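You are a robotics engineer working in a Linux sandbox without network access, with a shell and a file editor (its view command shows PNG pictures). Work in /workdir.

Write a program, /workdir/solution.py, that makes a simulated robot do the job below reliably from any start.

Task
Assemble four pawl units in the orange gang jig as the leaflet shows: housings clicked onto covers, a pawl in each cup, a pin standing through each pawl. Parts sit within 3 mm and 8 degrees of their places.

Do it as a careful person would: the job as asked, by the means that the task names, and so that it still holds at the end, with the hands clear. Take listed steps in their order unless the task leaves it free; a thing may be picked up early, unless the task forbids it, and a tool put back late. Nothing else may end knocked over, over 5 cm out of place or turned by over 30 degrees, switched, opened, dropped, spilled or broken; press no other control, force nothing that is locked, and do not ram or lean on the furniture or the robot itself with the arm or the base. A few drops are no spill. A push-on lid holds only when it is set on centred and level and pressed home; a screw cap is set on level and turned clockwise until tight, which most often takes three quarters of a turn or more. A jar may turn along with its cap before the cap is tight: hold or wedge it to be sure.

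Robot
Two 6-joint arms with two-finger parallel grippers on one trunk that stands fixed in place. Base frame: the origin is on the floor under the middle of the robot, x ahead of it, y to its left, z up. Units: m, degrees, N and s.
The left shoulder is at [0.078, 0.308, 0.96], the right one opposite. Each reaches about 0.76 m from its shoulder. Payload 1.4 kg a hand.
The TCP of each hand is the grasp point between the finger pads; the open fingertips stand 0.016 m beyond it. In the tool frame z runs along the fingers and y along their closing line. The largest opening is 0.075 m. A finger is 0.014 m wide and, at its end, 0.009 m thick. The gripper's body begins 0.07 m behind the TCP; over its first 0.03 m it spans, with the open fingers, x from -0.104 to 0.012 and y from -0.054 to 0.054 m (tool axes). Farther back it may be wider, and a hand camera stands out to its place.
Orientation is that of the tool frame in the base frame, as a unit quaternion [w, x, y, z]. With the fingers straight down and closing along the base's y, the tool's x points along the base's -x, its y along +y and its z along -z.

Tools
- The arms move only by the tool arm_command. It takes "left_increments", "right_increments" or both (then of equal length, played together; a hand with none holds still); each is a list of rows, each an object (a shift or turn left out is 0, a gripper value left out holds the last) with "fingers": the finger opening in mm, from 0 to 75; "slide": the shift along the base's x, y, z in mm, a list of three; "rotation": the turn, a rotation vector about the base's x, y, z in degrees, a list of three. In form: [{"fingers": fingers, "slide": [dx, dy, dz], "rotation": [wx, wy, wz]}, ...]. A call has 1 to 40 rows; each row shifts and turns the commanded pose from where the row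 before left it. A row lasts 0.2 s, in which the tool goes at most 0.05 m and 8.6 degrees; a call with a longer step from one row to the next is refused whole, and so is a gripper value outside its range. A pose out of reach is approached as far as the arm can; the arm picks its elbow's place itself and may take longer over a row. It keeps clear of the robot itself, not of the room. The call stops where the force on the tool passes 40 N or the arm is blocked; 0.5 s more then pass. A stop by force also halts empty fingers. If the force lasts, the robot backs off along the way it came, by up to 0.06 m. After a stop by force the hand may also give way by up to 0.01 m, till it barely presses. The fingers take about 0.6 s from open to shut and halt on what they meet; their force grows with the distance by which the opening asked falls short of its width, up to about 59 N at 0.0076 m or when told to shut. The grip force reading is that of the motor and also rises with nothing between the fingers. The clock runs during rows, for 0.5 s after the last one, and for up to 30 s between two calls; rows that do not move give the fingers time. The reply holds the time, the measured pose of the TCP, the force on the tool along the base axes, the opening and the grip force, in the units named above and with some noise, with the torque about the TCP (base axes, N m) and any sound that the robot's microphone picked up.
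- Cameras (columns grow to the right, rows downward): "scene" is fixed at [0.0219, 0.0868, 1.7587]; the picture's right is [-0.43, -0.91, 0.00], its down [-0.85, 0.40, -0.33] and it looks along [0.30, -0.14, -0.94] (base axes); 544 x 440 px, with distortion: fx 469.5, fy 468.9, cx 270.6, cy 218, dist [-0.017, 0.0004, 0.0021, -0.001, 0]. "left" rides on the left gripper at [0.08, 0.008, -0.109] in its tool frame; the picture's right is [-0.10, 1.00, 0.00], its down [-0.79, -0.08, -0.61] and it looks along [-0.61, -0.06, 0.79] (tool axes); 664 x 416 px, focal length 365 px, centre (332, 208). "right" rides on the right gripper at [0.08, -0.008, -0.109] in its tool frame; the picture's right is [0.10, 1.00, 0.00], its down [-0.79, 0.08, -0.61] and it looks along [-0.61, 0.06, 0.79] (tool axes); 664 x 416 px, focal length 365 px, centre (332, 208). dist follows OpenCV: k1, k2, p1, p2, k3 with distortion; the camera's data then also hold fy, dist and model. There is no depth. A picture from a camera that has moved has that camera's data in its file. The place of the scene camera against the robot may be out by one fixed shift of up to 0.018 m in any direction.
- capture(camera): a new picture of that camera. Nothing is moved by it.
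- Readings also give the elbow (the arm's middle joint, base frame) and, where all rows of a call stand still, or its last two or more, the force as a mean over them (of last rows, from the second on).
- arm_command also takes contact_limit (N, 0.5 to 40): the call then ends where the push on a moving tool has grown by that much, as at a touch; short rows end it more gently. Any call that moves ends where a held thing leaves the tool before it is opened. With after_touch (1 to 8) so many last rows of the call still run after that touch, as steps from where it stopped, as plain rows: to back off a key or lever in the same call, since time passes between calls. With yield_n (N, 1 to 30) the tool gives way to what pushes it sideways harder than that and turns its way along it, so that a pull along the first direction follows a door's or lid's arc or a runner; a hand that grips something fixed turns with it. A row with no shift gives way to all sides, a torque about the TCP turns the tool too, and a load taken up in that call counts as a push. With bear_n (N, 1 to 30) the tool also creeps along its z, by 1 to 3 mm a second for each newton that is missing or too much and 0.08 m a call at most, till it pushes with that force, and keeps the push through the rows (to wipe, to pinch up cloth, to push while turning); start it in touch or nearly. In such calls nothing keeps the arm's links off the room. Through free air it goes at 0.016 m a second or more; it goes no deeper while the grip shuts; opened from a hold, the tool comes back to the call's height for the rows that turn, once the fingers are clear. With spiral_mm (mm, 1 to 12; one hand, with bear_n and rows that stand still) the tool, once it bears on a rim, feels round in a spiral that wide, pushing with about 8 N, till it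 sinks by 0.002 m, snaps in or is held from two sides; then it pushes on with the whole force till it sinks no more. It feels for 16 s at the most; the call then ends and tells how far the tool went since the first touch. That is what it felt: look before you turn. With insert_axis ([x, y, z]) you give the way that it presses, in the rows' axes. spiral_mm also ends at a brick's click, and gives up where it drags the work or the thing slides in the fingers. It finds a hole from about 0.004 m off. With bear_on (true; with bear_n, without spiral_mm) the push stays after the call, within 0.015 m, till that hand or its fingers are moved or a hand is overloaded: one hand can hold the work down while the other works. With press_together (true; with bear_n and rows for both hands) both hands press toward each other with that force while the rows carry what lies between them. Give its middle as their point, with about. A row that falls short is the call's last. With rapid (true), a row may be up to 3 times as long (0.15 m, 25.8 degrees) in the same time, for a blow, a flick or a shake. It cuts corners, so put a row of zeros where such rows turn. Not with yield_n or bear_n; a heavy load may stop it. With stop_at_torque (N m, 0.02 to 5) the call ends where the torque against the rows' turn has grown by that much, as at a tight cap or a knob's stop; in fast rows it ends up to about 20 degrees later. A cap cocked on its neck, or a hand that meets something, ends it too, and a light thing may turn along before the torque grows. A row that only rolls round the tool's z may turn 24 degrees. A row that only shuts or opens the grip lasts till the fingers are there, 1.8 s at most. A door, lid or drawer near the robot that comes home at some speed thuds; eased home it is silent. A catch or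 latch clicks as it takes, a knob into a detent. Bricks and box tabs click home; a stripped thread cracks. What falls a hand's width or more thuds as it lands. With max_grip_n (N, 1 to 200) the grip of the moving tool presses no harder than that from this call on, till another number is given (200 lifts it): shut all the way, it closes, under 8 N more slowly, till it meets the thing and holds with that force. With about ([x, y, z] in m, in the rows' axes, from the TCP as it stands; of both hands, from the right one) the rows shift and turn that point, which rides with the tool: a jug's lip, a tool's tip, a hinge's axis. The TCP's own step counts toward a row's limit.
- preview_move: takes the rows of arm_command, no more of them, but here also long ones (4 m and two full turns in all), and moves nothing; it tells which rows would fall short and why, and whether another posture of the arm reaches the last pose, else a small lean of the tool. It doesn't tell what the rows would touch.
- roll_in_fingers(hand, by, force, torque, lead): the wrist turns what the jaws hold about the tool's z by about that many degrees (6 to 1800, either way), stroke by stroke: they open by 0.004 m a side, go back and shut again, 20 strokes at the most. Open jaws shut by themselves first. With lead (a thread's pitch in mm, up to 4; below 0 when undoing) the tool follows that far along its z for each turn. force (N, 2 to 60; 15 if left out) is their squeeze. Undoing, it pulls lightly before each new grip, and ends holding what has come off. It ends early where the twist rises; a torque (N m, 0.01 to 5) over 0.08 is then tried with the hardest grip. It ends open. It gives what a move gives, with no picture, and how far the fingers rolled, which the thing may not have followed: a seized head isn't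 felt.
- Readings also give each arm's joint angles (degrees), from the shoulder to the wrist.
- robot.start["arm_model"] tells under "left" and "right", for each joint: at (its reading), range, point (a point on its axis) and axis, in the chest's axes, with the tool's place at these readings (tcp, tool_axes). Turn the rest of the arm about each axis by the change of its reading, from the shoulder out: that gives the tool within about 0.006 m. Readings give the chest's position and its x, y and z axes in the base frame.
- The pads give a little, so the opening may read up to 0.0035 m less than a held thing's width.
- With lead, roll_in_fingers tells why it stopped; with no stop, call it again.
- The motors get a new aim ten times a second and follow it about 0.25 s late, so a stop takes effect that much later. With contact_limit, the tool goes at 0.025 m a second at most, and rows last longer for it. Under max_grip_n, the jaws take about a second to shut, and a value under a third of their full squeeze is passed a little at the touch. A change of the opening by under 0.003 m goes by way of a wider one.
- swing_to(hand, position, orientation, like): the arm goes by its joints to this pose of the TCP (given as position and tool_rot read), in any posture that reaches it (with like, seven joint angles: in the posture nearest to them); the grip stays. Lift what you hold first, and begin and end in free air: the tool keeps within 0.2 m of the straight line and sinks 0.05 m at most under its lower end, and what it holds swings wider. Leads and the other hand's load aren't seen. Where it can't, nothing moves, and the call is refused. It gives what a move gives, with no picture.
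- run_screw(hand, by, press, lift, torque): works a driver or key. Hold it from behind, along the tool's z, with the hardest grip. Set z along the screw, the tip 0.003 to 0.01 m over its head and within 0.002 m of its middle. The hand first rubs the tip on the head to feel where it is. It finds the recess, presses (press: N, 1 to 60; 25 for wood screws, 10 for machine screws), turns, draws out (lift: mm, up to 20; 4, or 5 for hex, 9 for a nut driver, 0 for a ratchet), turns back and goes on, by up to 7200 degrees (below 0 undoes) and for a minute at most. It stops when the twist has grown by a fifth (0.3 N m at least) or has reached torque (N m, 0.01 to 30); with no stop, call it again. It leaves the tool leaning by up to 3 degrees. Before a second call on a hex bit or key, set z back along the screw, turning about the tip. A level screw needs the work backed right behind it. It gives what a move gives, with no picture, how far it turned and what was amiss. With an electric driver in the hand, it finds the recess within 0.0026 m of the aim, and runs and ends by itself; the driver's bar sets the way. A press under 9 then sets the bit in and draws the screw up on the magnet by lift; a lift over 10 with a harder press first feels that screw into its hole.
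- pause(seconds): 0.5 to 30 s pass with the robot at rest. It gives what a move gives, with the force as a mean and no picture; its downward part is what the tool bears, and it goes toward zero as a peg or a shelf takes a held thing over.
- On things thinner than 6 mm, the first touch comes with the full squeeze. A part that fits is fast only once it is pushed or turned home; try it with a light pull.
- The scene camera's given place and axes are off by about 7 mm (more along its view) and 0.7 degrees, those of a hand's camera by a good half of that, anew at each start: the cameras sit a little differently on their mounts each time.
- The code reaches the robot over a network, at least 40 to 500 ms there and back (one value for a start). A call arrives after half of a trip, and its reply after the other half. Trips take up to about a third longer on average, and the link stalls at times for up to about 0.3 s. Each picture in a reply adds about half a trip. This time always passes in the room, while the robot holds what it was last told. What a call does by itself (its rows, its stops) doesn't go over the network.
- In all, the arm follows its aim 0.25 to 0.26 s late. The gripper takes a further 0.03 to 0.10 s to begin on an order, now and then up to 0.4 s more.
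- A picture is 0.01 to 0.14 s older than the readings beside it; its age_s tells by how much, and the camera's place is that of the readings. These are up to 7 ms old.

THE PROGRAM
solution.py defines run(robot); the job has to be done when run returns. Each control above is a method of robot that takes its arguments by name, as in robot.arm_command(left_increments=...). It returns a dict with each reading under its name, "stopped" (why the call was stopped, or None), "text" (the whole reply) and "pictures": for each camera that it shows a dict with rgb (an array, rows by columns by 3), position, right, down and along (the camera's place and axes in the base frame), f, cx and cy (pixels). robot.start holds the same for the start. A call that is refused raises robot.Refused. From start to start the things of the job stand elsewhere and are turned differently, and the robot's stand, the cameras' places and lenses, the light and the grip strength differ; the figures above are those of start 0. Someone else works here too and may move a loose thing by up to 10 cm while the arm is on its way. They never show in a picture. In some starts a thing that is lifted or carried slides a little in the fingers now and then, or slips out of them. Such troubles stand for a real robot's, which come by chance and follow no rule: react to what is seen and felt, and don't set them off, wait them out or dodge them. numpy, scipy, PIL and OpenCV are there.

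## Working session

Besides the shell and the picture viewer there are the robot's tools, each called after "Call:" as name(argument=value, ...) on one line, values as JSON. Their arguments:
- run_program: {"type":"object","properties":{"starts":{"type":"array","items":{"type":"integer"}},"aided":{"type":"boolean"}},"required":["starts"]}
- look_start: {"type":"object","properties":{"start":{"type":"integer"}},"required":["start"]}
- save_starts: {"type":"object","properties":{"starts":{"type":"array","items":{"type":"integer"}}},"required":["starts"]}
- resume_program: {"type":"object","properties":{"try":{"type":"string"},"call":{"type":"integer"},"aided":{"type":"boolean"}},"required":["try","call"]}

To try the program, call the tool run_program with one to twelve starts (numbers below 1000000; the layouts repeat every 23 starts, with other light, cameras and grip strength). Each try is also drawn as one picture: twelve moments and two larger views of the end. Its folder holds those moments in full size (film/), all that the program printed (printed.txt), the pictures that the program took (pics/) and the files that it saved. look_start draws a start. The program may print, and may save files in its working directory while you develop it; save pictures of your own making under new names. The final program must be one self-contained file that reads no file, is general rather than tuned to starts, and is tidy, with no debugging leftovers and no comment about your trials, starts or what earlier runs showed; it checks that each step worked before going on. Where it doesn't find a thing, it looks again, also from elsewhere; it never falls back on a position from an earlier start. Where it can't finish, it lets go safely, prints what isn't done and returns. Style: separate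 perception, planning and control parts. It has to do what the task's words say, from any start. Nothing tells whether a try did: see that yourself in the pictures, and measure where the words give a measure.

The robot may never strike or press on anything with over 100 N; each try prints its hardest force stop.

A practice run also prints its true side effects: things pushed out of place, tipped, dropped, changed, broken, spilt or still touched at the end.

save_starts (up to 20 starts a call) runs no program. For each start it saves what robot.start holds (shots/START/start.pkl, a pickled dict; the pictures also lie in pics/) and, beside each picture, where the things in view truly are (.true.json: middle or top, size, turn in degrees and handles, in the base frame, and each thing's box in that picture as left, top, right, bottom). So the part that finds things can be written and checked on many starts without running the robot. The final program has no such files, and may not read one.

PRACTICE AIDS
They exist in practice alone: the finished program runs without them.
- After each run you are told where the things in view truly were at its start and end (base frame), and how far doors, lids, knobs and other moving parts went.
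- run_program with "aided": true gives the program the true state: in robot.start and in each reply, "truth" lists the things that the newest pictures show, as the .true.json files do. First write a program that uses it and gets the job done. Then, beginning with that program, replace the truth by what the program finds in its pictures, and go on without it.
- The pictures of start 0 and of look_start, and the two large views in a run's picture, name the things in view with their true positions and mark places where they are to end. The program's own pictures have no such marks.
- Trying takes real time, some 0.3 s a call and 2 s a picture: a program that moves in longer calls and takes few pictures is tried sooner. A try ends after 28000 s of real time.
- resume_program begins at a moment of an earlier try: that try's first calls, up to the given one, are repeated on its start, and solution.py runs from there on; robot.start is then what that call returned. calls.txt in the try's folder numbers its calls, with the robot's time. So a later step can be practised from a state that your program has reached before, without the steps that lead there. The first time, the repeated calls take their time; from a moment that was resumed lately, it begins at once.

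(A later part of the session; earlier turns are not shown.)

```bash
cd /workdir && cat mk.sh res.sh lg.sh ov.sh; echo ----; cat dev/hooks.py; echo ----; cat dev/wrap.py; echo ---; cat dev/x4.py; echo ---; cat ed.py; cat tmp/ld.py; ls dev tmp runs | head -150
```

```text
#!/bin/bash
# mk.sh [experiment]: build solution.py; with an experiment file, add the development wrapper
cd /workdir; cat src/*.py > solution.py
if [ -n "$1" ]; then cat dev/draw.py dev/wrap.py dev/hooks.py "$@" >> solution.py; fi
python3 -m py_compile solution.py && wc -l solution.py
#!/bin/bash
# res.sh RUN CALL [extra]: build a solution that resumes from a checkpoint
r=$(ls -d /workdir/runs/$1*|head -1)
cat > /workdir/tmp/res.py <<F
def run(robot):
    Spy(robot); J=load('$r/ck$2.pkl'); _N['calls']=$2; Lookout.survey=lambda s:0
    try: J.run()
    except Exception: traceback.print_exc()
    show(J.scene)
F
/workdir/mk.sh /workdir/tmp/res.py $3
#!/bin/bash
# lg.sh RUN FROM TO : log lines by call number
awk -v a=$2 -v b=${3:-99999} '{n=substr($1,2)+0; if(n>=a&&n<=b) print}' runs/$1*/log.txt | sed -E 's/ +/ /g; s/\[ /[/g' | cut -c1-${W:-200}
#!/bin/bash
# ov.sh RUN cols scale n...
r=$(ls -d runs/$1*|head -1); c=$2; s=$3; shift 3; f=""; for n in "$@"; do f="$f $r/ov/$(printf %04d $n).jpg"; done
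python3 dev/mont.py $c $s $f
----
SAVE=True
def tru(name,near):
    c=[t for t in _N['truth'] or [] if name in t['name']]
    if c:
        t=min(c,key=lambda t:np.linalg.norm(np.array(t['centre'])*1000-(0,0,740)-near)); log('   TRUE',t['name'],np.array(t['centre'])*1000-(0,0,740),t['yaw'],t['tilt'],np.array(t['foot_top_z'])*1000-740)
def hook(cls,name,after,before=None):
    f=getattr(cls,name)
    def g(*a,**k):
        b=before(*a,**k) if before else None
        r=f(*a,**k)
        if after: after(b,r,*a,**k)
        return r
    setattr(cls,name,g)
def fmt(x): return f"{x[:3,3].round(1)} yaw {yaw_of(x):.1f} tilt {float(tilt_of(x)):.1f}"
hook(Arm,'creep',lambda b,r,s,tool,pt,*a:log('creep',r,'n',_N['calls']-b[0],'from',b[1].round(1),'to',(apply(s.rig.tool(),pt)-apply(tool,pt)).round(1)),lambda s,tool,pt,*a:(_N['calls'],apply(s.rig.tool(),pt)-apply(tool,pt)))
def _inh(arm,mv): return (to_twist(inv(mv.grasp.settled)@inv(arm.rig.held.pose)@arm.rig.hand.pose)*[1,1,1,57.3,57.3,57.3]).round(1)
hook(Handler,'grip',lambda b,arm,s,part,mv,*a:log('GRIPPED w',round(arm.rig.width,1),_inh(arm,mv)),
     lambda s,part,mv,*a:log('GRIP',part.kind,fmt(part.pose),mv.side,mv.direct,'w',round(mv.grasp.width),'tip',apply(mv.grasp.settled,FINGERTIP*UP).round(1),'roll',round(apart(mv.grasp.pose,mv.grasp.settled)[1]),'goal',fmt(mv.goal),'lean',round(180-float(tilt_of(part.pose@mv.grasp.pose))),round(180-float(tilt_of(mv.goal@mv.grasp.settled)))))
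hook(Handler,'pick',lambda b,arm,s,part,mv,*a:log('PICKED',part.kind,'w',round(arm.rig.width,1),'inhand',_inh(arm,mv)))
hook(Handler,'sink',lambda b,r,s,arm,place,*a:log('DOWN',fmt(inv(place)@load_pose(arm.rig)),'inhand',foot_of(arm.rig).round(1),'w',round(arm.rig.width,1)))
hook(Handler,'shove',None,lambda s,p,st:log('SHOVE',fmt(p.pose),st.side,st.edge,'lean',round(180-float(tilt_of(st.start))),(st.end-st.start)[:3,3]))
hook(Lookout,'lose',None,lambda s,p:log('LOSE',p.kind,p.middle))
hook(Lookout,'search_around',lambda b,r,s,k,pl:log('SEARCHED',k,pl.round(),[fmt(p.pose) for p in s.scene.all(k) if p not in b]),lambda s,k,pl:s.scene.all(k))
hook(Lookout,'survey',lambda b,r,s:(log('SURVEYED'),show(s.scene)))
def _ex(b,part,s,p0,st,*a):
    v=s.scene.views[-1]; log('EXAMINED',part.kind,st,fmt(inv(s.seat(part.kind,st))@part.pose),np.round(v.scores.get(part,(0,0)),2),s.faults(part,st)*1); tru(part.kind,part.middle)
    os.makedirs('ov',exist_ok=True); cv2.imwrite(f'ov/{_N["calls"]:04d}.jpg',overlay(s.scene,v)[:660],[1,88])
hook(Job,'examine',_ex)
hook(Job,'advance',None,lambda s,k:dump(s,f'ck{_N["calls"]}.pkl') if k in('pawl','pin') or _N['calls']<60 else 0)
hook(Arm,'fingers',lambda b,r,s,w,**k:log('fingers',round(w,1),round(s.rig.width,1),'jitter',(apply(s.rig.tool(),20*UP)-b).round(1)),lambda s,w,**k:apply(s.rig.tool(),20*UP))
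hook(Handler,'press',lambda b,r,s,arm:log('PRESSED',arm.snaps-b),lambda s,arm:arm.snaps)
_ad=Scene.adopt
def _adopt(s,views,guesses,*a):
    r=_ad(s,views,guesses,*a)
    if guesses and guesses[0][0] in('pin','pawl'): log('adopt',guesses[0][0],len(views),len(guesses),r and (fmt(r.pose),np.round(views[-1].scores[r],2)))
    return r
Scene.adopt=_adopt
hook(Trouble,'__init__',None,lambda s,*a:log('TROUBLE',*a))
----

# ---- development wrapper ----
import pickle,time,os,traceback,copyreg
np.set_printoptions(precision=2,suppress=True,linewidth=200)
_log=open('log.txt','w')
_N={'calls':0,'pics':0,'t':0.0,'truth':None,'robot':None}
def log(*a): print(f"[{_N['calls']} {_N['t']:.0f}s]",*a,file=_log,flush=True)
class Spy:
    def __init__(s,r): _N['robot']=r; s.start=r.start; s.Refused=r.Refused
    def __getstate__(s): return {}
    def __setstate__(s,d):
        r=_N['robot']
        if r: s.start=r.start; s.Refused=r.Refused
    def __getattr__(s,k):
        if k.startswith('__'): raise AttributeError(k)
        f=getattr(_N['robot'],k)
        def g(**kw):
            r=f(**kw); _N['calls']+=1; _N['t']=r.get('time',_N['t']); _N.setdefault('last',{}).update(r)
            if r.get('truth'): _N['truth']=r['truth']
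            if k!='capture':
                t=r['text']
                if r['stopped'] or any(w in t.lower() for w in('click','thud','short','sound','heard','crack')) or 'bear_n' in kw: log('TEXT',r['stopped'],'|',' / '.join(l for l in t.split('\n') if not l.startswith(('left_','right_','chest','time'))))
            return r
        return g
_obs=Scene.observe
def _observe(s,side,pic):
    t=time.process_time(); rig=s.rigs[side]; pre=rig.camera(); v=_obs(s,side,pic); _N['pics']+=1; n=_N['calls']
    log('look',side,f'{time.process_time()-t:.1f}s','shift',np.round(apart(pre,v.pose),2),' '.join(f'{b.kind[:3]}{x[0]:.2f}/{x[1]:.0f}' for b,x in v.scores.items() if x[1]))
    if SAVE:
        os.makedirs('ov',exist_ok=True); cv2.imwrite(f'ov/{n:04d}.jpg',overlay(s,v)[:660],[1,88])
    return v
Scene.observe=_observe
_mv=Arm.move
def _move(s,tool,*a,**k):
    p0=s.rig.tool()[:3,3]; r=_mv(s,tool,*a,**k); T=s.rig.tool()
    log('move',s.side[0],tool[:3,3].round(1),'by',round(float(np.linalg.norm(p0-tool[:3,3])),1),'err',(T-tool)[:3,3],'rot',rotvec(T@inv(tool))/DEG,'F',r[s.side+'_wrist_force'],'w',round(s.rig.width,1))
    return r
Arm.move=_move
View.__getstate__=lambda s:{**vars(s),'images':{},'rgb':s.rgb.astype(np.uint8)}
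View.__setstate__=lambda s,d:vars(s).update({**d,'rgb':d['rgb'].astype(np.float32)})
Body.__getstate__=lambda s:{k:v for k,v in vars(s).items() if k!='shape'}
def _bs(s,d): vars(s).update(d); s.shape=shape_of(d['kind'])
Body.__setstate__=_bs
class _P(pickle.Pickler):
    def persistent_id(s,o):
        if isinstance(o,type) and globals().get(o.__name__) is o and o.__module__==Scene.__module__: return o.__name__
    def reducer_override(s,o):
        if type(o).__module__==Scene.__module__ and not isinstance(o,(type,tuple,BaseException)) and not callable(o):
            return copyreg._reconstructor,(type(o),object,None),o.__getstate__()
        return NotImplemented
class _U(pickle.Unpickler):
    def persistent_load(s,n): return globals()[n]
def dump(o,name):
    with open(name,'wb') as f: _P(f).dump(o)
def load(name):
    o=_U(open(name,'rb')).load(); sc=getattr(o,'scene',None)
    if sc:
        for r in sc.rigs.values(): r.open_to(r.width)
    return o
def show(sc):
    for b in sc.bodies: log(' ',b.kind,b.middle.round(1),'z0',round(b.pose[2,3],2),'yaw',round(np.degrees(np.arctan2(b.pose[1,0],b.pose[0,0])),1),'tilt',round(float(tilt_of(b.pose)),1),b.carrier or '')
_cmd=Arm.command; _raw=open('raw.pkl','wb')
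def _command(s,rows,**o):
    aim=s.aim; r=_cmd(s,rows,**o)
    pickle.dump(dict(n=_N['calls'],t=r['time'],side=s.side,aim=aim,rows=len(rows),fing=[x['fingers'] for x in rows if 'fingers' in x],read=tool_pose(r,s.side),F=r[s.side+'_wrist_force'],T=r[s.side+'_wrist_torque'],qa=r[s.side+'_joint angles'],q=s.rig.joints,qc=s.rig.chain.posture(aim),held=s.rig.held and s.rig.held.kind,terms=s.lag.terms.copy(),tag=_N.get('tag')),_raw); _raw.flush()
    return r
Arm.command=_command
---
def run(robot):
    J=Job(Spy(robot))
    try: J.run()
    except Exception: traceback.print_exc()
    show(J.scene); dump(J,'state.pkl')
---
def sub(f,a,b):
    f='/workdir/src/'+[x for x in __import__('os').listdir('/workdir/src') if x.startswith(f)][0]
    s=open(f).read(); assert s.count(a)==1,(f,s.count(a),a); open(f,'w').write(s.replace(a,b))
def between(f,a,b,new):
    f='/workdir/src/'+[x for x in __import__('os').listdir('/workdir/src') if x.startswith(f)][0]
    s=open(f).read(); assert s.count(a)==1,(f,s.count(a),a); i=s.index(a); j=s.index(b,i+len(a)) if b else len(s); open(f,'w').write(s[:i]+new+s[j:])
exec(open('/workdir/dev/lib.py').read())
import os; os.chdir('/workdir/tmp')
exec(open('/workdir/dev/wrap.py').read())
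SAVE=False
def grow(sc):
    for r in sc.rigs.values():
        if r.bloom.size<len(CUES):
            old=r.bloom.values; sc.belief.drop(r.bloom); r.bloom=Values(np.r_[old,np.zeros(len(CUES)-len(old))]); sc.belief.tie(r.bloom,0.3**2*np.eye(len(CUES)))
dev:
ba.py
base0.py
base1.py
common.py
data2.pkl
draw.py
e1.py
e2.py
e3.py
e4.py
fake.py
hooks.py
kin.py
lib.py
models.py
mont.py
par_cover.json
par_hand.json
par_housing.json
par_jig.json
par_pawl.json
par_pin.json
par_rack.json
par_strip.json
wrap.py
x1.py
x10.py
x2.py
x3.py
x4.py
x5.py
x6.py
x7.py
x8.py
x9.py

runs:
002_start1
004_start0
005_start0
006_start11
007_start0
007_start11
007_start5
008_start23
008_start24
008_start25
008_start26
008_start27
008_start28
008_start29
008_start30
008_start31
008_start32
008_start33
008_start34
009_start0
010_start0
011_start0
012_start0
012_start5
013_start12
014_start12
015_start12
016_start12
017_start12
018_start12
019_start12
020_start12
021_start12
022_start12
023_start12
024_start12
025_start12
026_start35
026_start46
026_start47
026_start51
027_start10
027_start18
027_start20
027_start46
028_start48
028_start50
028_start56
028_start64
028_start66
028_start70
029_start48
030_start48
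030_start70
031_start70
032_start70
033_start48
033_start70
034_start70

tmp:
a.png
b.png
cal1.pkl
dry
e1.py
e2.py
e3.py
e4.py
e5.py
hd.py
ld.py
log.txt
m.jpg
m.png
m1.png
o1
o2
poses0.pkl
poses1.pkl
raw.pkl
raw.py
rawld.py
res.py
sol_028.py
t1.py
t10.py
t11.py
t12.py
t2.py
t3.py
t4.py
t5.py
t6.py
t7.py
t8.py
t9.py
u1.py
u2.py
u3.py
u4.py
u5.py
u6.py
u7.py
u8.py
u9.py
v1.py
v2.py
v3.py
v4.py
v5.py
v6.py
```

```bash
cd /workdir && cat dev/fake.py; echo ----; cat dev/draw.py; echo ---; cat dev/lib.py; echo ---; cat cr.py tmp/raw.py; ls tmp/dry | head; ls shots; cat tmp/t12.py
```

```text
# dry run with a robot that only echoes poses and black pictures
import sys,os,pickle; os.makedirs('/workdir/tmp/dry',exist_ok=True); os.chdir('/workdir/tmp/dry'); sys.path.insert(0,'/workdir')
import solution as S, numpy as np
class R:
    Refused=RuntimeError
    def __init__(s):
        s.start=pickle.load(open('/workdir/shots/3/start.pkl','rb')); s.T={k:S.tool_pose(s.start,k) for k in S.SIDES}; s.M={k:S.inv(s.T[k])@S.camera_pose(s.start['pictures'][k]) for k in S.SIDES}; s.t=0
    def arm_command(s,**k):
        r=dict(s.start); r['stopped']=None; r['text']=''
        for side in S.SIDES:
            for row in k.get(side+'_increments',[]):
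                assert np.linalg.norm(row.get('slide',0))<=50 and np.linalg.norm(row.get('rotation',0))<=8.6
                s.T[side]=S.pose(s.T[side][:3,3]+row.get('slide',0),S.rot(np.radians(row.get('rotation',[0,0,0])))@s.T[side][:3,:3]); s.t+=0.2
            r[side+'_position']=s.T[side][:3,3]/1000; r[side+'_tool_rot']=np.roll(S.Rotation.from_matrix(s.T[side][:3,:3]).as_quat(),1)
        s.t+=0.8; r['time']=s.t; return r
    def capture(s,camera):
        p=dict(s.start['pictures'][camera]); C=s.T[camera]@s.M[camera]
        if s.t: p['rgb']=p['rgb']*0
        p['position']=C[:3,3]/1000; p['right'],p['down'],p['along']=C[:3,:3].T; return {'pictures':{camera:p}}
S.Lookout.missing=lambda s:[]
S.run(R()); L=S.load('state.pkl'); print(len(L.scene.bodies))
----
def overlay(scene,view,bodies=None,scale=2,gamma=0.85,crop=None):
    im=(255*(view.rgb[:,:,::-1]/255)**gamma).astype(np.uint8)
    im=cv2.resize(im,None,fx=scale,fy=scale,interpolation=cv2.INTER_CUBIC)
    if bodies is None: bodies=[b for b in scene.standing() if b.kind!='leaflet']+[view.rig.held or view.rig.hand]
    for b in bodies:
        if not len(b.shape.points): continue
        e=Edges(view,b,scene.others(view,b))
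        if len(e.index)<3: continue
        o,s=e.search(2.0)
        for p,oo,ss in zip(e.pixels,o,s):
            q=np.round(((p+0.5)*scale-0.5)*16).astype(int)
            cv2.circle(im,tuple(q),12,(0,255,0) if ss>0.3 and abs(oo)<0.8 else (255,0,255),-1,cv2.LINE_AA,4)
        f,l=e.agreement(); c=(e.pixels.min(0)*scale).astype(int)
        cv2.putText(im,f'{f/l:.2f}',(int(c[0]),max(12,int(c[1]))),0,0.45,(0,255,255),1)
    if crop is not None:
        x0,x1,y0,y1=[int(c*scale) for c in crop]; im=im[max(0,y0):y1,max(0,x0):x1]
    return im
---
import sys,pickle,os,glob,json,time
sys.path.insert(0,'/workdir/dev')
for _f in sorted(glob.glob('/workdir/src/*.py')):
    exec(compile(open(_f).read(),_f,'exec'))
from mont import mont
np.set_printoptions(precision=2,suppress=True,linewidth=170)
exec(open('/workdir/dev/draw.py').read())
---
import sys,glob,cv2; sys.path.insert(0,'dev'); from mont import mont
# cr.py RUN cols scale x0 x1 y0 y1 n...   (crop of overlays, in picture pixels)
r=sorted(glob.glob(f'runs/{sys.argv[1]}*'))[0]; x0,x1,y0,y1=[2*int(a) for a in sys.argv[4:8]]; ns=sys.argv[8:]
mont([cv2.imread(f'{r}/ov/{int(n):04d}.jpg')[y0:y1,x0:x1] for n in ns],int(sys.argv[2]),'tmp/m.png',float(sys.argv[3]),ns)
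import sys,glob,cv2,os,numpy as np; sys.path.insert(0,'/workdir/dev'); from mont import mont
def picmap(r):
    fs=sorted([f for f in glob.glob(f'{r}/pics/*.png') if 'scene' not in f and not os.path.basename(f).startswith('000')],key=lambda f:int(os.path.basename(f).split('_')[0]))
    ns=[int(l.split()[0]) for l in open(f'{r}/calls.txt') if 'capture' in l]
    return dict(zip(ns[::-1],fs[::-1]))
# raw.py RUN cols scale gamma x0 x1 y0 y1 n...
if __name__=='__main__':
  r=sorted(glob.glob(f'/workdir/runs/{sys.argv[1]}*'))[0]; g=float(sys.argv[4]); x0,x1,y0,y1=map(int,sys.argv[5:9]); ns=sys.argv[9:]
  ims=[]; pm=picmap(r)
  for n in ns:
    im=cv2.imread(pm[int(n)])[y0:y1,x0:x1]
    im=(255*(im/255)**g).astype(np.uint8); s=float(sys.argv[3]); ims.append(cv2.resize(im,None,fx=s,fy=s,interpolation=cv2.INTER_CUBIC))
  mont(ims,int(sys.argv[2]),'/workdir/tmp/m.png',1,ns)
log.txt
ov
state.pkl
0
1
10
11
12
13
14
15
16
17
18
19
2
20
21
22
23
24
3
4
46
47
5
6
7
8
9
exec(open('/workdir/tmp/ld.py').read())
import sys
ims=[]
for run,ck,st in (('028_start48',454,1),('028_start48',543,0),('028_start70',1106,2),('028_start64',989,2),('028_start56',864,0),('028_start56',1126,2),('028_start66',565,0)):
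    J=load(f'/workdir/runs/{run}/ck{ck}.pkl'); sc=J.scene; views=sc.views[-3:]; pawl=J.units[st]['pawl']; seat=J.seat('pawl',st)
    f=lambda x:f"{x[:3,3].round(1)} yaw {yaw_of(x):.1f} tilt {float(tilt_of(x)):.1f}"
    print(run,ck,'tracked',f(inv(seat)@pawl.pose),'housing',yaw_of(inv(sc.one('jig').pose)@J.units[st]['housing'].pose))
    sc.forget(pawl)
    for spin in (-21,-14,-7,0,7,14,21):
        b=Body('pawl',seat@flat_pose(0,0,0,spin)); sc.put_seen(b,b.pose,views[-1],spread(0.7,(2,2,6))); fit=Fit(sc,views,[b]); sc.forget(b)
        print('  ',spin,f(inv(seat)@fit.poses[b]),round(fit.shares[b],2),round(fit.lengths[b]))
    b=sc.adopt(views,[('pawl',seat@flat_pose(0,0,0,spin),spread(0.7,(2,2,6))) for spin in (0,-14,14)],0.3,30)
    for v in views:
        c=v.project(b.middle).astype(int); o=overlay(sc,v); k=o.shape[1]//v.rgb.shape[1]
        raw=cv2.getRectSubPix(v.rgb[...,::-1].astype(np.uint8).copy(),(90,90),tuple(map(float,c))); raw=(255*(cv2.resize(raw,(270,270),interpolation=cv2.INTER_CUBIC)/255.)**0.6).astype(np.uint8)
        ims+= [raw,cv2.resize(cv2.getRectSubPix(o,(90*k,90*k),tuple(map(float,c*k))),(270,270))]
cv2.imwrite('m.png',np.vstack([np.hstack(ims[i:i+6]) for i in range(0,24,6)]))
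```

```bash
cd /workdir && W=170 ./lg.sh 028_start64 700 1000 | grep -v "move \|creep\|fingers\|adopt" | uniq | head -120
```

```text
[702 1498s] look right 0.7s shift [0.3 0.2] jig0.73/541 rac0.97/564 str0.85/354 hou0.87/1056 hou0.88/982 hou0.80/168 paw0.79/82 paw0.64/73
[704 1501s] look right 0.7s shift [0.46 0.21] jig0.73/606 rac0.97/537 str0.85/333 hou0.90/923 hou0.86/1006 hou0.89/185 hou0.86/181 paw0.90/63 paw0.51/72
[716 1515s] look right 0.8s shift [0.69 0.12] pin0.92/10 jig0.72/638 rac0.96/519 str0.82/297 hou0.87/897 hou0.87/1006 hou0.84/257 hou0.77/194 paw0.46/53 paw0.50/74
[716 1515s] DOWN [0.4 0.5 -0.1] yaw 0.2 tilt 0.2 inhand [7.5 1. 36.2] w 4.0
[729 1531s] look right 0.7s shift [0.71 0.11] pin0.87/9 jig0.72/661 rac0.96/513 str0.87/282 hou0.84/863 hou0.88/1020 hou0.84/268 hou0.77/209 paw0.80/61 paw0.47/76
[729 1531s] DOWN [0.4 0.8 5.2] yaw 0.9 tilt 0.5 inhand [7.4 0.8 36.2] w 4.0
[731 1534s] look right 0.6s shift [0.22 0.07] pin0.94/9 jig0.73/636 rac0.96/519 str0.87/294 hou0.85/904 hou0.87/1019 hou0.88/259 hou0.80/201 paw0.76/59 paw0.50/74
[741 1546s] look right 0.7s shift [0.63 0.29] jig0.70/699 rac0.96/504 str0.86/279 hou0.85/764 hou0.86/1018 hou0.85/281 hou0.82/215 paw0.86/38 paw0.48/71
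[741 1546s] DOWN [-1.1 0.1 0.6] yaw 1.4 tilt 0.5 inhand [7.4 0.8 36.2] w 4.0
[744 1552s] look right 0.7s shift [0.17 0.13] han0.78/779 jig0.76/580 rac0.97/540 str0.91/354 hou0.86/983 hou0.88/992 hou0.77/28 hou0.86/168 paw0.70/79 paw0.78/73
[747 1559s] look right 0.9s shift [0.32 0.15] han0.86/752 jig0.59/673 str0.90/282 hou0.82/1215 hou0.89/459 hou0.83/198 hou0.92/779 paw0.54/98 paw0.80/29
[749 1568s] look right 0.6s shift [0.98 0.13] han0.72/753 jig0.78/825 rac0.86/333 hou0.89/1255 hou0.92/249 hou0.83/699 paw0.87/119
[749 1568s] EXAMINED pin 0 [0.1 0.1 -0.7] yaw 0.1 tilt 0.2 [0.89 63.92] [0 0 0 0]
[749 1568s] GRIP pin [534.6 -69.3 6.9] yaw 1.1 tilt 0.4 right True w 5 tip [0. 0. 19.5] roll 0 goal [299.6 91.1 41.6] yaw -13.5 tilt 0.3 lean 0 0
[754 1588s] look right 0.4s shift [1.48 0.34] han0.83/780 jig0.99/27 rac0.85/1261 pin0.40/57 pin0.58/56
[756 1592s] look right 0.2s shift [0.54 0.18] han0.80/781 rac0.85/1348 pin0.53/36 pin0.51/66 pin0.61/68
[758 1594s] look right 0.3s shift [0.45 0.14] han0.76/781 rac0.85/1385 pin0.51/58 pin0.44/77 pin0.44/72
[771 1609s] look right 0.3s shift [0.56 0.2 ] han0.75/781 rac0.86/1381 pin0.44/74 pin0.50/75 pin0.67/75
[773 1612s] look right 0.3s shift [2.2 0.19] pin0.54/16 rac0.86/1416 pin0.38/76 pin0.47/73
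[776 1616s] look right 0.3s shift [1.11 0.21] han0.79/781 rac0.83/1335 pin0.48/38 pin0.43/67 pin0.67/66
[778 1619s] look right 0.4s shift [0.91 0.31] han0.74/781 rac0.83/1366 pin0.59/51 pin0.42/72 pin0.58/72
[781 1622s] look right 0.3s shift [0.44 0.14] han0.73/779 rac0.84/1377 pin0.53/53 pin0.40/74 pin0.60/70
[783 1625s] look right 0.3s shift [0.97 0.25] pin0.43/31 rac0.82/1390 pin0.43/50 pin0.46/70
[786 1629s] look right 0.3s shift [0.52 0.29] han0.77/779 rac0.78/1342 pin0.48/47 pin0.41/64 pin0.68/62
[788 1632s] look right 0.4s shift [1.06 0.21] han0.80/779 rac0.87/1365 pin0.40/72 pin0.41/74 pin0.60/68
[791 1635s] look right 0.3s shift [0.45 0.15] han0.75/780 rac0.87/1395 pin0.41/76 pin0.50/76 pin0.73/72
[794 1641s] TROUBLE a pose is out of reach
[795 1642s] TROUBLE a pose is out of reach
[796 1644s] TROUBLE a pose is out of reach
[796 1644s] GRIP pin [535.9 -69.2 7.7] yaw 2.3 tilt 1.3 right True w 5 tip [1.2 0. 19.7] roll 0 goal [299.9 91.4 41.6] yaw 121.5 tilt 0.3 lean 15 16
[799 1656s] look right 0.3s shift [1.11 0.15] han0.81/779 rac0.87/1721 pin0.61/81 pin0.68/74 pin0.64/69
[801 1659s] look right 0.3s shift [1.05 0.24] han0.87/780 rac0.85/1813 pin0.71/92 pin0.67/82 pin0.59/80
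[803 1661s] look right 0.3s shift [0.35 0.18] han0.87/780 rac0.84/1838 pin0.61/98 pin0.72/85 pin0.59/84
[808 1667s] look right 0.3s shift [0.6 0.09] han0.87/783 rac0.83/1855 pin0.65/97 pin0.76/89 pin0.69/88
[810 1669s] look right 0.3s shift [1.55 0.13] pin0.51/48 rac0.82/1829 pin0.57/99 pin0.72/88
[813 1674s] look right 0.5s shift [0.15 0.1 ] han0.87/783 rac0.86/1845 pin0.59/88 pin0.80/83 pin0.61/80
[815 1677s] look right 0.3s shift [0.99 0.19] han0.87/783 rac0.85/1811 pin0.55/96 pin0.74/84 pin0.62/87
[818 1680s] look right 0.3s shift [0.52 0.03] han0.87/783 rac0.84/1824 pin0.63/98 pin0.75/86 pin0.65/88
[820 1683s] look right 0.3s shift [0.71 0.2 ] pin0.50/44 rac0.83/1809 pin0.64/97 pin0.77/86
[823 1688s] look right 0.4s shift [0.58 0.13] han0.87/783 rac0.83/1851 pin0.59/90 pin0.73/84 pin0.60/83
[825 1690s] look right 0.4s shift [1.05 0.17] han0.87/783 rac0.85/1813 pin0.58/93 pin0.70/83 pin0.62/87
[829 1695s] look right 0.3s shift [0.92 0.08] han0.87/783 rac0.86/1842 pin0.60/94 pin0.75/88 pin0.67/86
[832 1698s] look right 0.2s shift [0.3 0.11] han0.87/783 rac0.83/1841 pin0.59/95 pin0.83/90 pin0.70/87
[834 1701s] look right 0.3s shift [0.61 0.17] pin0.50/41 rac0.82/1824 pin0.63/95 pin0.65/88
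[834 1701s] GRIPPED w 3.4 [-2.3 0. -0.7 0.8 -1.5 -1.2]
[836 1705s] look right 0.2s shift [0.92 0.18] pin0.59/83 rac0.93/1727 pin0.63/74 pin0.76/70
[836 1705s] PICKED pin w 3.4 inhand [-1.9 0.3 -1.1 1.7 -2.1 -1.6]
[839 1711s] look right 0.7s shift [0.7 0.2] pin0.60/74 jig0.73/960 hou0.87/768 hou0.95/165 hou0.84/1207 hou0.88/549 paw0.72/44 paw0.34/60 paw0.68/101 pin0.68/29
[841 1715s] look right 0.5s shift [0.65 0.15] pin0.76/70 jig0.72/1020 hou0.87/780 hou0.90/168 hou0.87/1205 hou0.86/492 paw0.63/39 paw0.27/52 paw0.70/88 pin0.93/32
[860 1736s] look right 0.7s shift [0.31 0.27] pin0.64/27 jig0.72/1126 hou0.86/753 hou0.87/159 hou0.88/1198 hou0.85/438 paw0.50/38 paw0.80/56 paw0.79/41 pin0.90/41
[860 1736s] DOWN [2.2 0.8 -5.5] yaw 0.5 tilt 0.7 inhand [10.4 1. 36. ] w 3.5
[861 1736s] look right 0.7s shift [0.14 0.02] pin0.58/21 jig0.71/1135 hou0.86/753 hou0.86/159 hou0.87/1205 hou0.87/438 paw0.53/38 paw0.82/56 paw0.76/43 pin0.90/42
[870 1749s] look right 1.0s shift [0.29 0.21] pin0.55/27 jig0.73/1118 str0.86/18 hou0.86/759 hou0.88/150 hou0.88/1155 hou0.85/444 paw0.56/42 paw0.90/52 paw0.67/56 pin0.85
[870 1749s] DOWN [1.6 1.4 0.7] yaw 0.6 tilt 0.6 inhand [12.6 0.9 37.2] w 3.5
[873 1755s] look right 0.6s shift [0.74 0.23] han0.85/771 jig0.70/1012 str0.94/69 hou0.88/759 hou0.83/252 hou0.82/1178 hou0.87/600 paw0.71/40 paw0.80/56 paw0.71/58 pin0.7
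[876 1761s] look right 0.6s shift [0.64 0.1 ] han0.88/753 jig0.72/998 str0.85/60 hou0.96/294 hou0.84/576 hou0.83/1270 hou0.95/435 paw0.54/53
[878 1768s] look right 0.9s shift [0.91 0.07] han0.86/753 jig0.68/983 rac0.95/270 hou0.91/168 hou0.87/640 hou0.82/1189 hou0.79/661 paw0.83/33 paw0.74/112
[880 1774s] look right 0.9s shift [0.64 0.22] han0.88/753 jig0.73/1072 rac0.96/240 str0.92/246 hou0.82/582 hou0.86/180 hou0.81/1076 hou0.89/962 paw0.66/36 paw0.90/64 paw0
[882 1782s] look right 0.6s shift [0.72 0.21] han0.83/753 jig0.70/728 str0.83/108 hou0.83/578 hou0.94/450 hou0.90/1158 hou0.88/753 paw0.86/99 paw0.79/60 paw0.79/105 pin0.
[882 1782s] TROUBLE the pin is not seen where it was left
[884 1794s] look right 0.7s shift [0.69 0.13] han0.80/738 jig0.81/1250 str0.93/72 hou0.86/465 hou0.83/291 hou0.84/1247 hou0.84/1148 paw0.87/48 paw0.95/104 paw0.83/39 paw0
[886 1801s] look right 0.7s shift [0.49 0.34] han0.79/746 jig0.73/978 str0.90/36 hou0.91/693 hou0.78/393 hou0.82/1210 hou0.91/678 paw0.85/38 paw0.78/57 paw0.62/88 pin0.98
[886 1801s] SEARCHED pin [299. 91. 42.] []
[886 1801s] GRIP pin [536.1 -112.6 6.5] yaw 1.2 tilt 1.0 right True w 5 tip [0. 0. 19.5] roll 0 goal [299.5 90.7 41.8] yaw 1.5 tilt 0.4 lean 1 0
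[890 1815s] look right 0.3s shift [1.55 0.24] han0.84/783 rac0.90/1140 pin0.42/62 pin0.71/60
[892 1818s] look right 0.3s shift [0.29 0.09] han0.81/783 rac0.90/1202 pin0.54/69 pin0.84/70
[894 1821s] look right 0.3s shift [0.33 0.08] han0.79/783 rac0.92/1204 pin0.49/73 pin0.60/74
[897 1824s] look right 0.3s shift [0.71 0.22] han0.78/780 rac0.91/1209 pin0.42/78 pin0.46/74
[899 1827s] look right 0.2s shift [1.6 0.23] pin0.38/30 rac0.91/1203 pin0.44/74
[902 1831s] look right 0.2s shift [0.41 0.09] han0.85/783 rac0.91/1174 pin0.44/67 pin0.75/65
[904 1834s] look right 0.2s shift [0.98 0.06] han0.84/783 rac0.92/1185 pin0.46/72 pin0.69/70
[911 1842s] look right 0.2s shift [0.55 0.14] han0.79/780 rac0.93/1210 pin0.44/74 pin0.55/75
[913 1844s] look right 0.3s shift [0.93 0.16] pin0.54/22 rac0.93/1205 pin0.48/76
[913 1844s] GRIPPED w 3.1 [0.4 -0.2 -0.3 -1.3 1.7 0.4]
[915 1848s] look right 0.4s shift [1.11 0.15] pin0.12/54 rac0.85/1171 pin0.52/60
[915 1848s] PICKED pin w 3.1 inhand [0.4 -0.2 -0.4 -1.3 1.7 0.3]
[918 1860s] look right 0.6s shift [0.64 0.11] jig0.77/1060 hou0.87/561 hou0.87/918 hou0.89/780 hou0.85/722 paw0.86/48 paw0.80/57 paw0.84/104 pin0.86/9
[920 1864s] look right 0.7s shift [0.39 0.12] pin0.78/31 jig0.72/1081 hou0.84/435 hou0.87/688 hou0.87/773 hou0.83/900 paw0.87/48 paw0.74/60 paw0.74/97 pin0.91/9
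[939 1886s] look right 0.6s shift [0.77 0.16] pin0.74/25 jig0.74/1099 hou0.85/465 hou0.87/891 hou0.87/811 hou0.82/827 paw0.82/48 paw0.65/69 paw0.78/100 pin0.91/9
[943 1890s] look right 0.6s shift [0.39 0.04] pin0.71/19 jig0.73/1081 hou0.87/447 hou0.87/858 hou0.89/818 hou0.83/831 paw0.86/46 paw0.72/62 paw0.79/98 pin0.95/9
[958 1908s] look right 0.9s shift [0.35 0.07] pin0.81/27 jig0.68/1082 hou0.84/423 hou0.88/656 hou0.84/801 hou0.81/909 paw0.85/51 paw0.75/38 paw0.79/94 pin0.94/9
[958 1908s] DOWN [0. -0.1 0. ] yaw 0.9 tilt 7.7 inhand [1.7 -0.9 36.4] w 3.8
[963 1914s] look right 0.8s shift [0.26 0.19] pin0.72/34 jig0.70/1105 hou0.83/414 hou0.87/669 hou0.84/798 hou0.83/951 paw0.86/51 paw0.82/44 paw0.44/88 pin0.95/10
[968 1920s] look right 0.8s shift [0.34 0.05] pin0.78/38 jig0.69/1114 hou0.81/402 hou0.88/681 hou0.84/789 hou0.83/985 paw0.89/48 paw0.80/54 paw0.33/83 pin0.97/9
[981 1936s] look right 0.8s shift [0.7 0.11] pin0.64/14 jig0.69/1077 hou0.81/330 hou0.87/574 hou0.83/777 hou0.82/1026 paw0.86/51 paw0.89/24 paw0.51/61 pin0.96/10
[981 1936s] DOWN [0.1 -0.6 1.2] yaw 1.7 tilt 5.0 inhand [0.6 -0.7 36.4] w 3.8
[984 1942s] look right 0.6s shift [0.88 0.15] han0.81/780 jig0.75/1178 hou0.85/432 hou0.88/951 hou0.85/923 hou0.84/811 paw0.88/45 paw0.74/63 paw0.80/114 pin0.92/9
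[987 1950s] look right 0.6s shift [0.8 0.24] han0.87/751 jig0.75/1004 str0.95/30 hou0.96/279 hou0.83/585 hou0.76/1267 hou0.95/441 paw0.77/106
[989 1958s] look right 0.7s shift [0.4 0.1] han0.85/750 jig0.70/948 rac0.96/282 hou0.84/123 hou0.86/858 hou0.79/1160 hou0.82/713 paw0.83/68 paw0.73/111
[989 1958s] EXAMINED pin 2 [0.4 -0.3 -0.4] yaw -1.3 tilt 1.9 [0.88 59.29] [0 0 0 0]
[989 1958s] GRIP pawl [300.3 90.7 46.6] yaw 8.0 tilt 0.3 left True w 8 tip [0. 0. 6.8] roll 0 goal [300.3 90.7 47.6] yaw 1.7 tilt 0.3 lean 0 0
[993 1984s] look left 0.9s shift [1.41 0.28] han0.79/725 jig0.78/1120 rac0.97/45 hou0.79/798 hou0.49/21 hou0.83/1038 hou0.80/528 paw0.79/45 paw0.77/66 paw0.85/89 pin0.75/
[995 1988s] look left 0.8s shift [0.87 0.2 ] han0.75/712 jig0.77/1198 hou0.80/789 hou0.78/1013 hou0.78/465 paw0.79/46 paw0.65/57 paw0.87/95 pin0.69/22 pin0.59/23
[997 1991s] look left 0.5s shift [0.12 0.22] han0.68/699 jig0.79/1227 hou0.78/648 hou0.54/937 hou0.75/378 paw0.77/45 paw0.61/33 paw0.57/77 pin0.68/23 pin0.70/26
```

```bash
cd /workdir && python3 tmp/raw.py 028_start64 4 4 0.8 280 380 70 190 836 839 841 860 915 918 920 939 && cp tmp/m.png tmp/a.png && python3 cr.py 028_start64 4 2 280 380 70 190 836 839 841 860 915 918 920 939
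```

```text
(no output)
```

View /workdir/tmp/a.png

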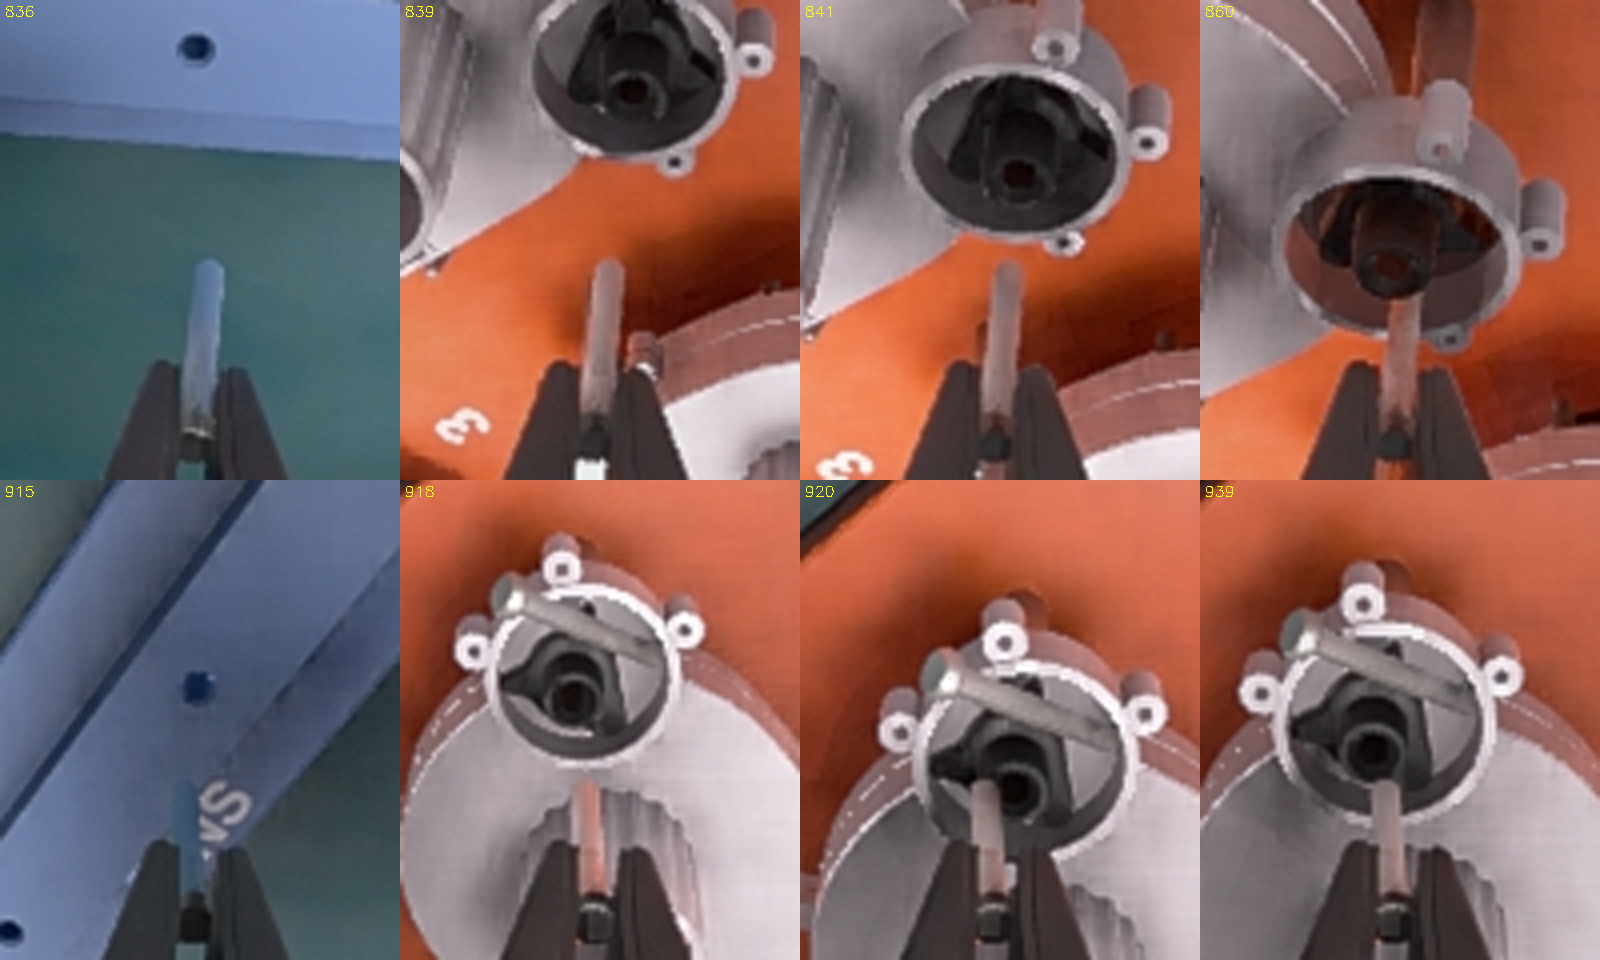

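View /workdir/tmp/m.png

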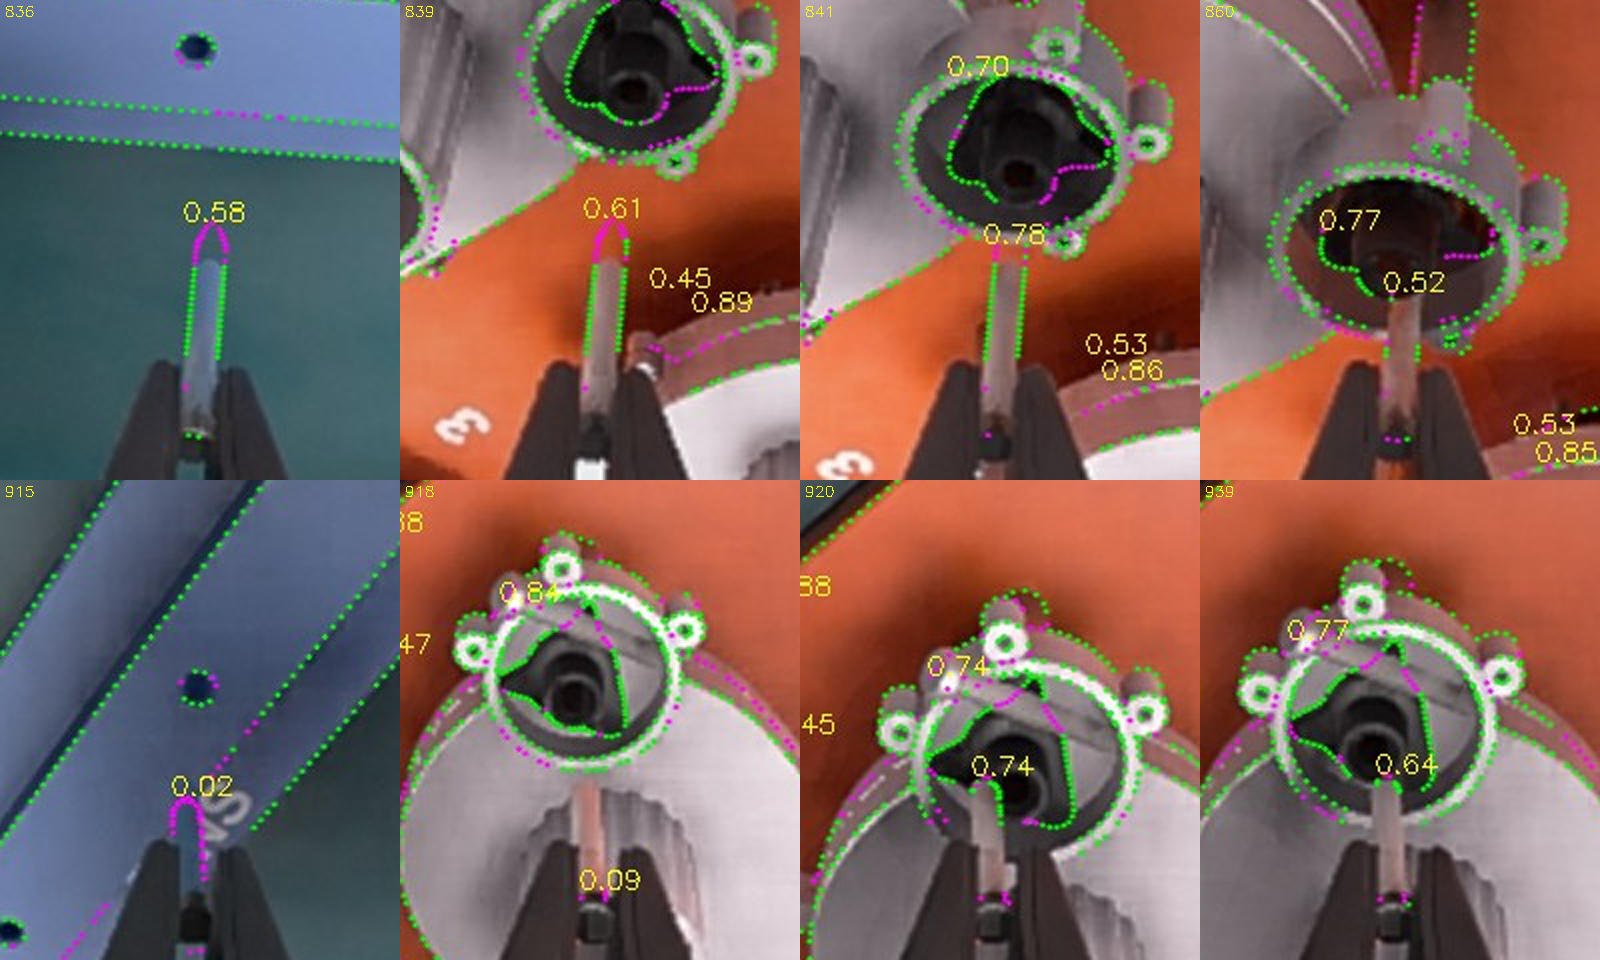

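```bash
cd /workdir && for r in runs/026* runs/027* runs/028*; do echo "== $r"; grep -h "TROUBLE" $r/log.txt | sed -E 's/^\[[0-9]+ [0-9]+s\] //' | cut -c1-80 | sort | uniq -c | sort -rn | head -8; grep -h "TEXT" $r/log.txt | grep -i "thud\|slip\|left the" | cut -c1-200 | head -5; done
```

```text
== runs/026_start35
     75 TROUBLE a pose is out of reach
     25 TROUBLE no clear way was found
      6 TROUBLE the fingers did not get hold of a pawl
== runs/026_start46
      4 TROUBLE there is no place to leave the pawl
      1 TROUBLE a pawl is not where it was
== runs/026_start47
     21 TROUBLE no pin can be picked up
     19 TROUBLE no clear way was found
      3 TROUBLE a pose is out of reach
      2 TROUBLE a pin is not where it was
      1 TROUBLE a pawl is not where it was
== runs/026_start51
     30 TROUBLE no clear way was found
== runs/027_start10
== runs/027_start18
      1 TROUBLE a pawl is not where it was
== runs/027_start20
== runs/027_start46
== runs/028_start48
     22 TROUBLE no cover can be picked up
== runs/028_start50
     21 TROUBLE no cover can be picked up
== runs/028_start56
      1 TROUBLE the fingers did not get hold of a pin
      1 TROUBLE a pin does not sit well
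== runs/028_start64
      3 TROUBLE a pose is out of reach
      2 TROUBLE a pawl is not where it was
      1 TROUBLE the pin is not seen where it was left
      1 TROUBLE the fingers did not get hold of a pin
      1 TROUBLE the arm was stopped: stopped in row 2 (left hand): the force on the tool
[1024 2026s] TEXT None | left joints allow a turn about the tool's z of: [210.0, -30.0] / heard: thud / stops so far: 1, the hardest at 40 N
== runs/028_start66
     21 TROUBLE no cover can be picked up
      3 TROUBLE a pose is out of reach
      2 TROUBLE a pawl is not where it was
      1 TROUBLE a pin is not where it was
      1 TROUBLE a housing is not where it was
== runs/028_start70
     22 TROUBLE a pawl cannot be turned in its cup
     17 TROUBLE no pawl can be picked up
      3 TROUBLE a pawl is not where it was
      2 TROUBLE a pose is out of reach
      1 TROUBLE the fingers did not get hold of a pin
```

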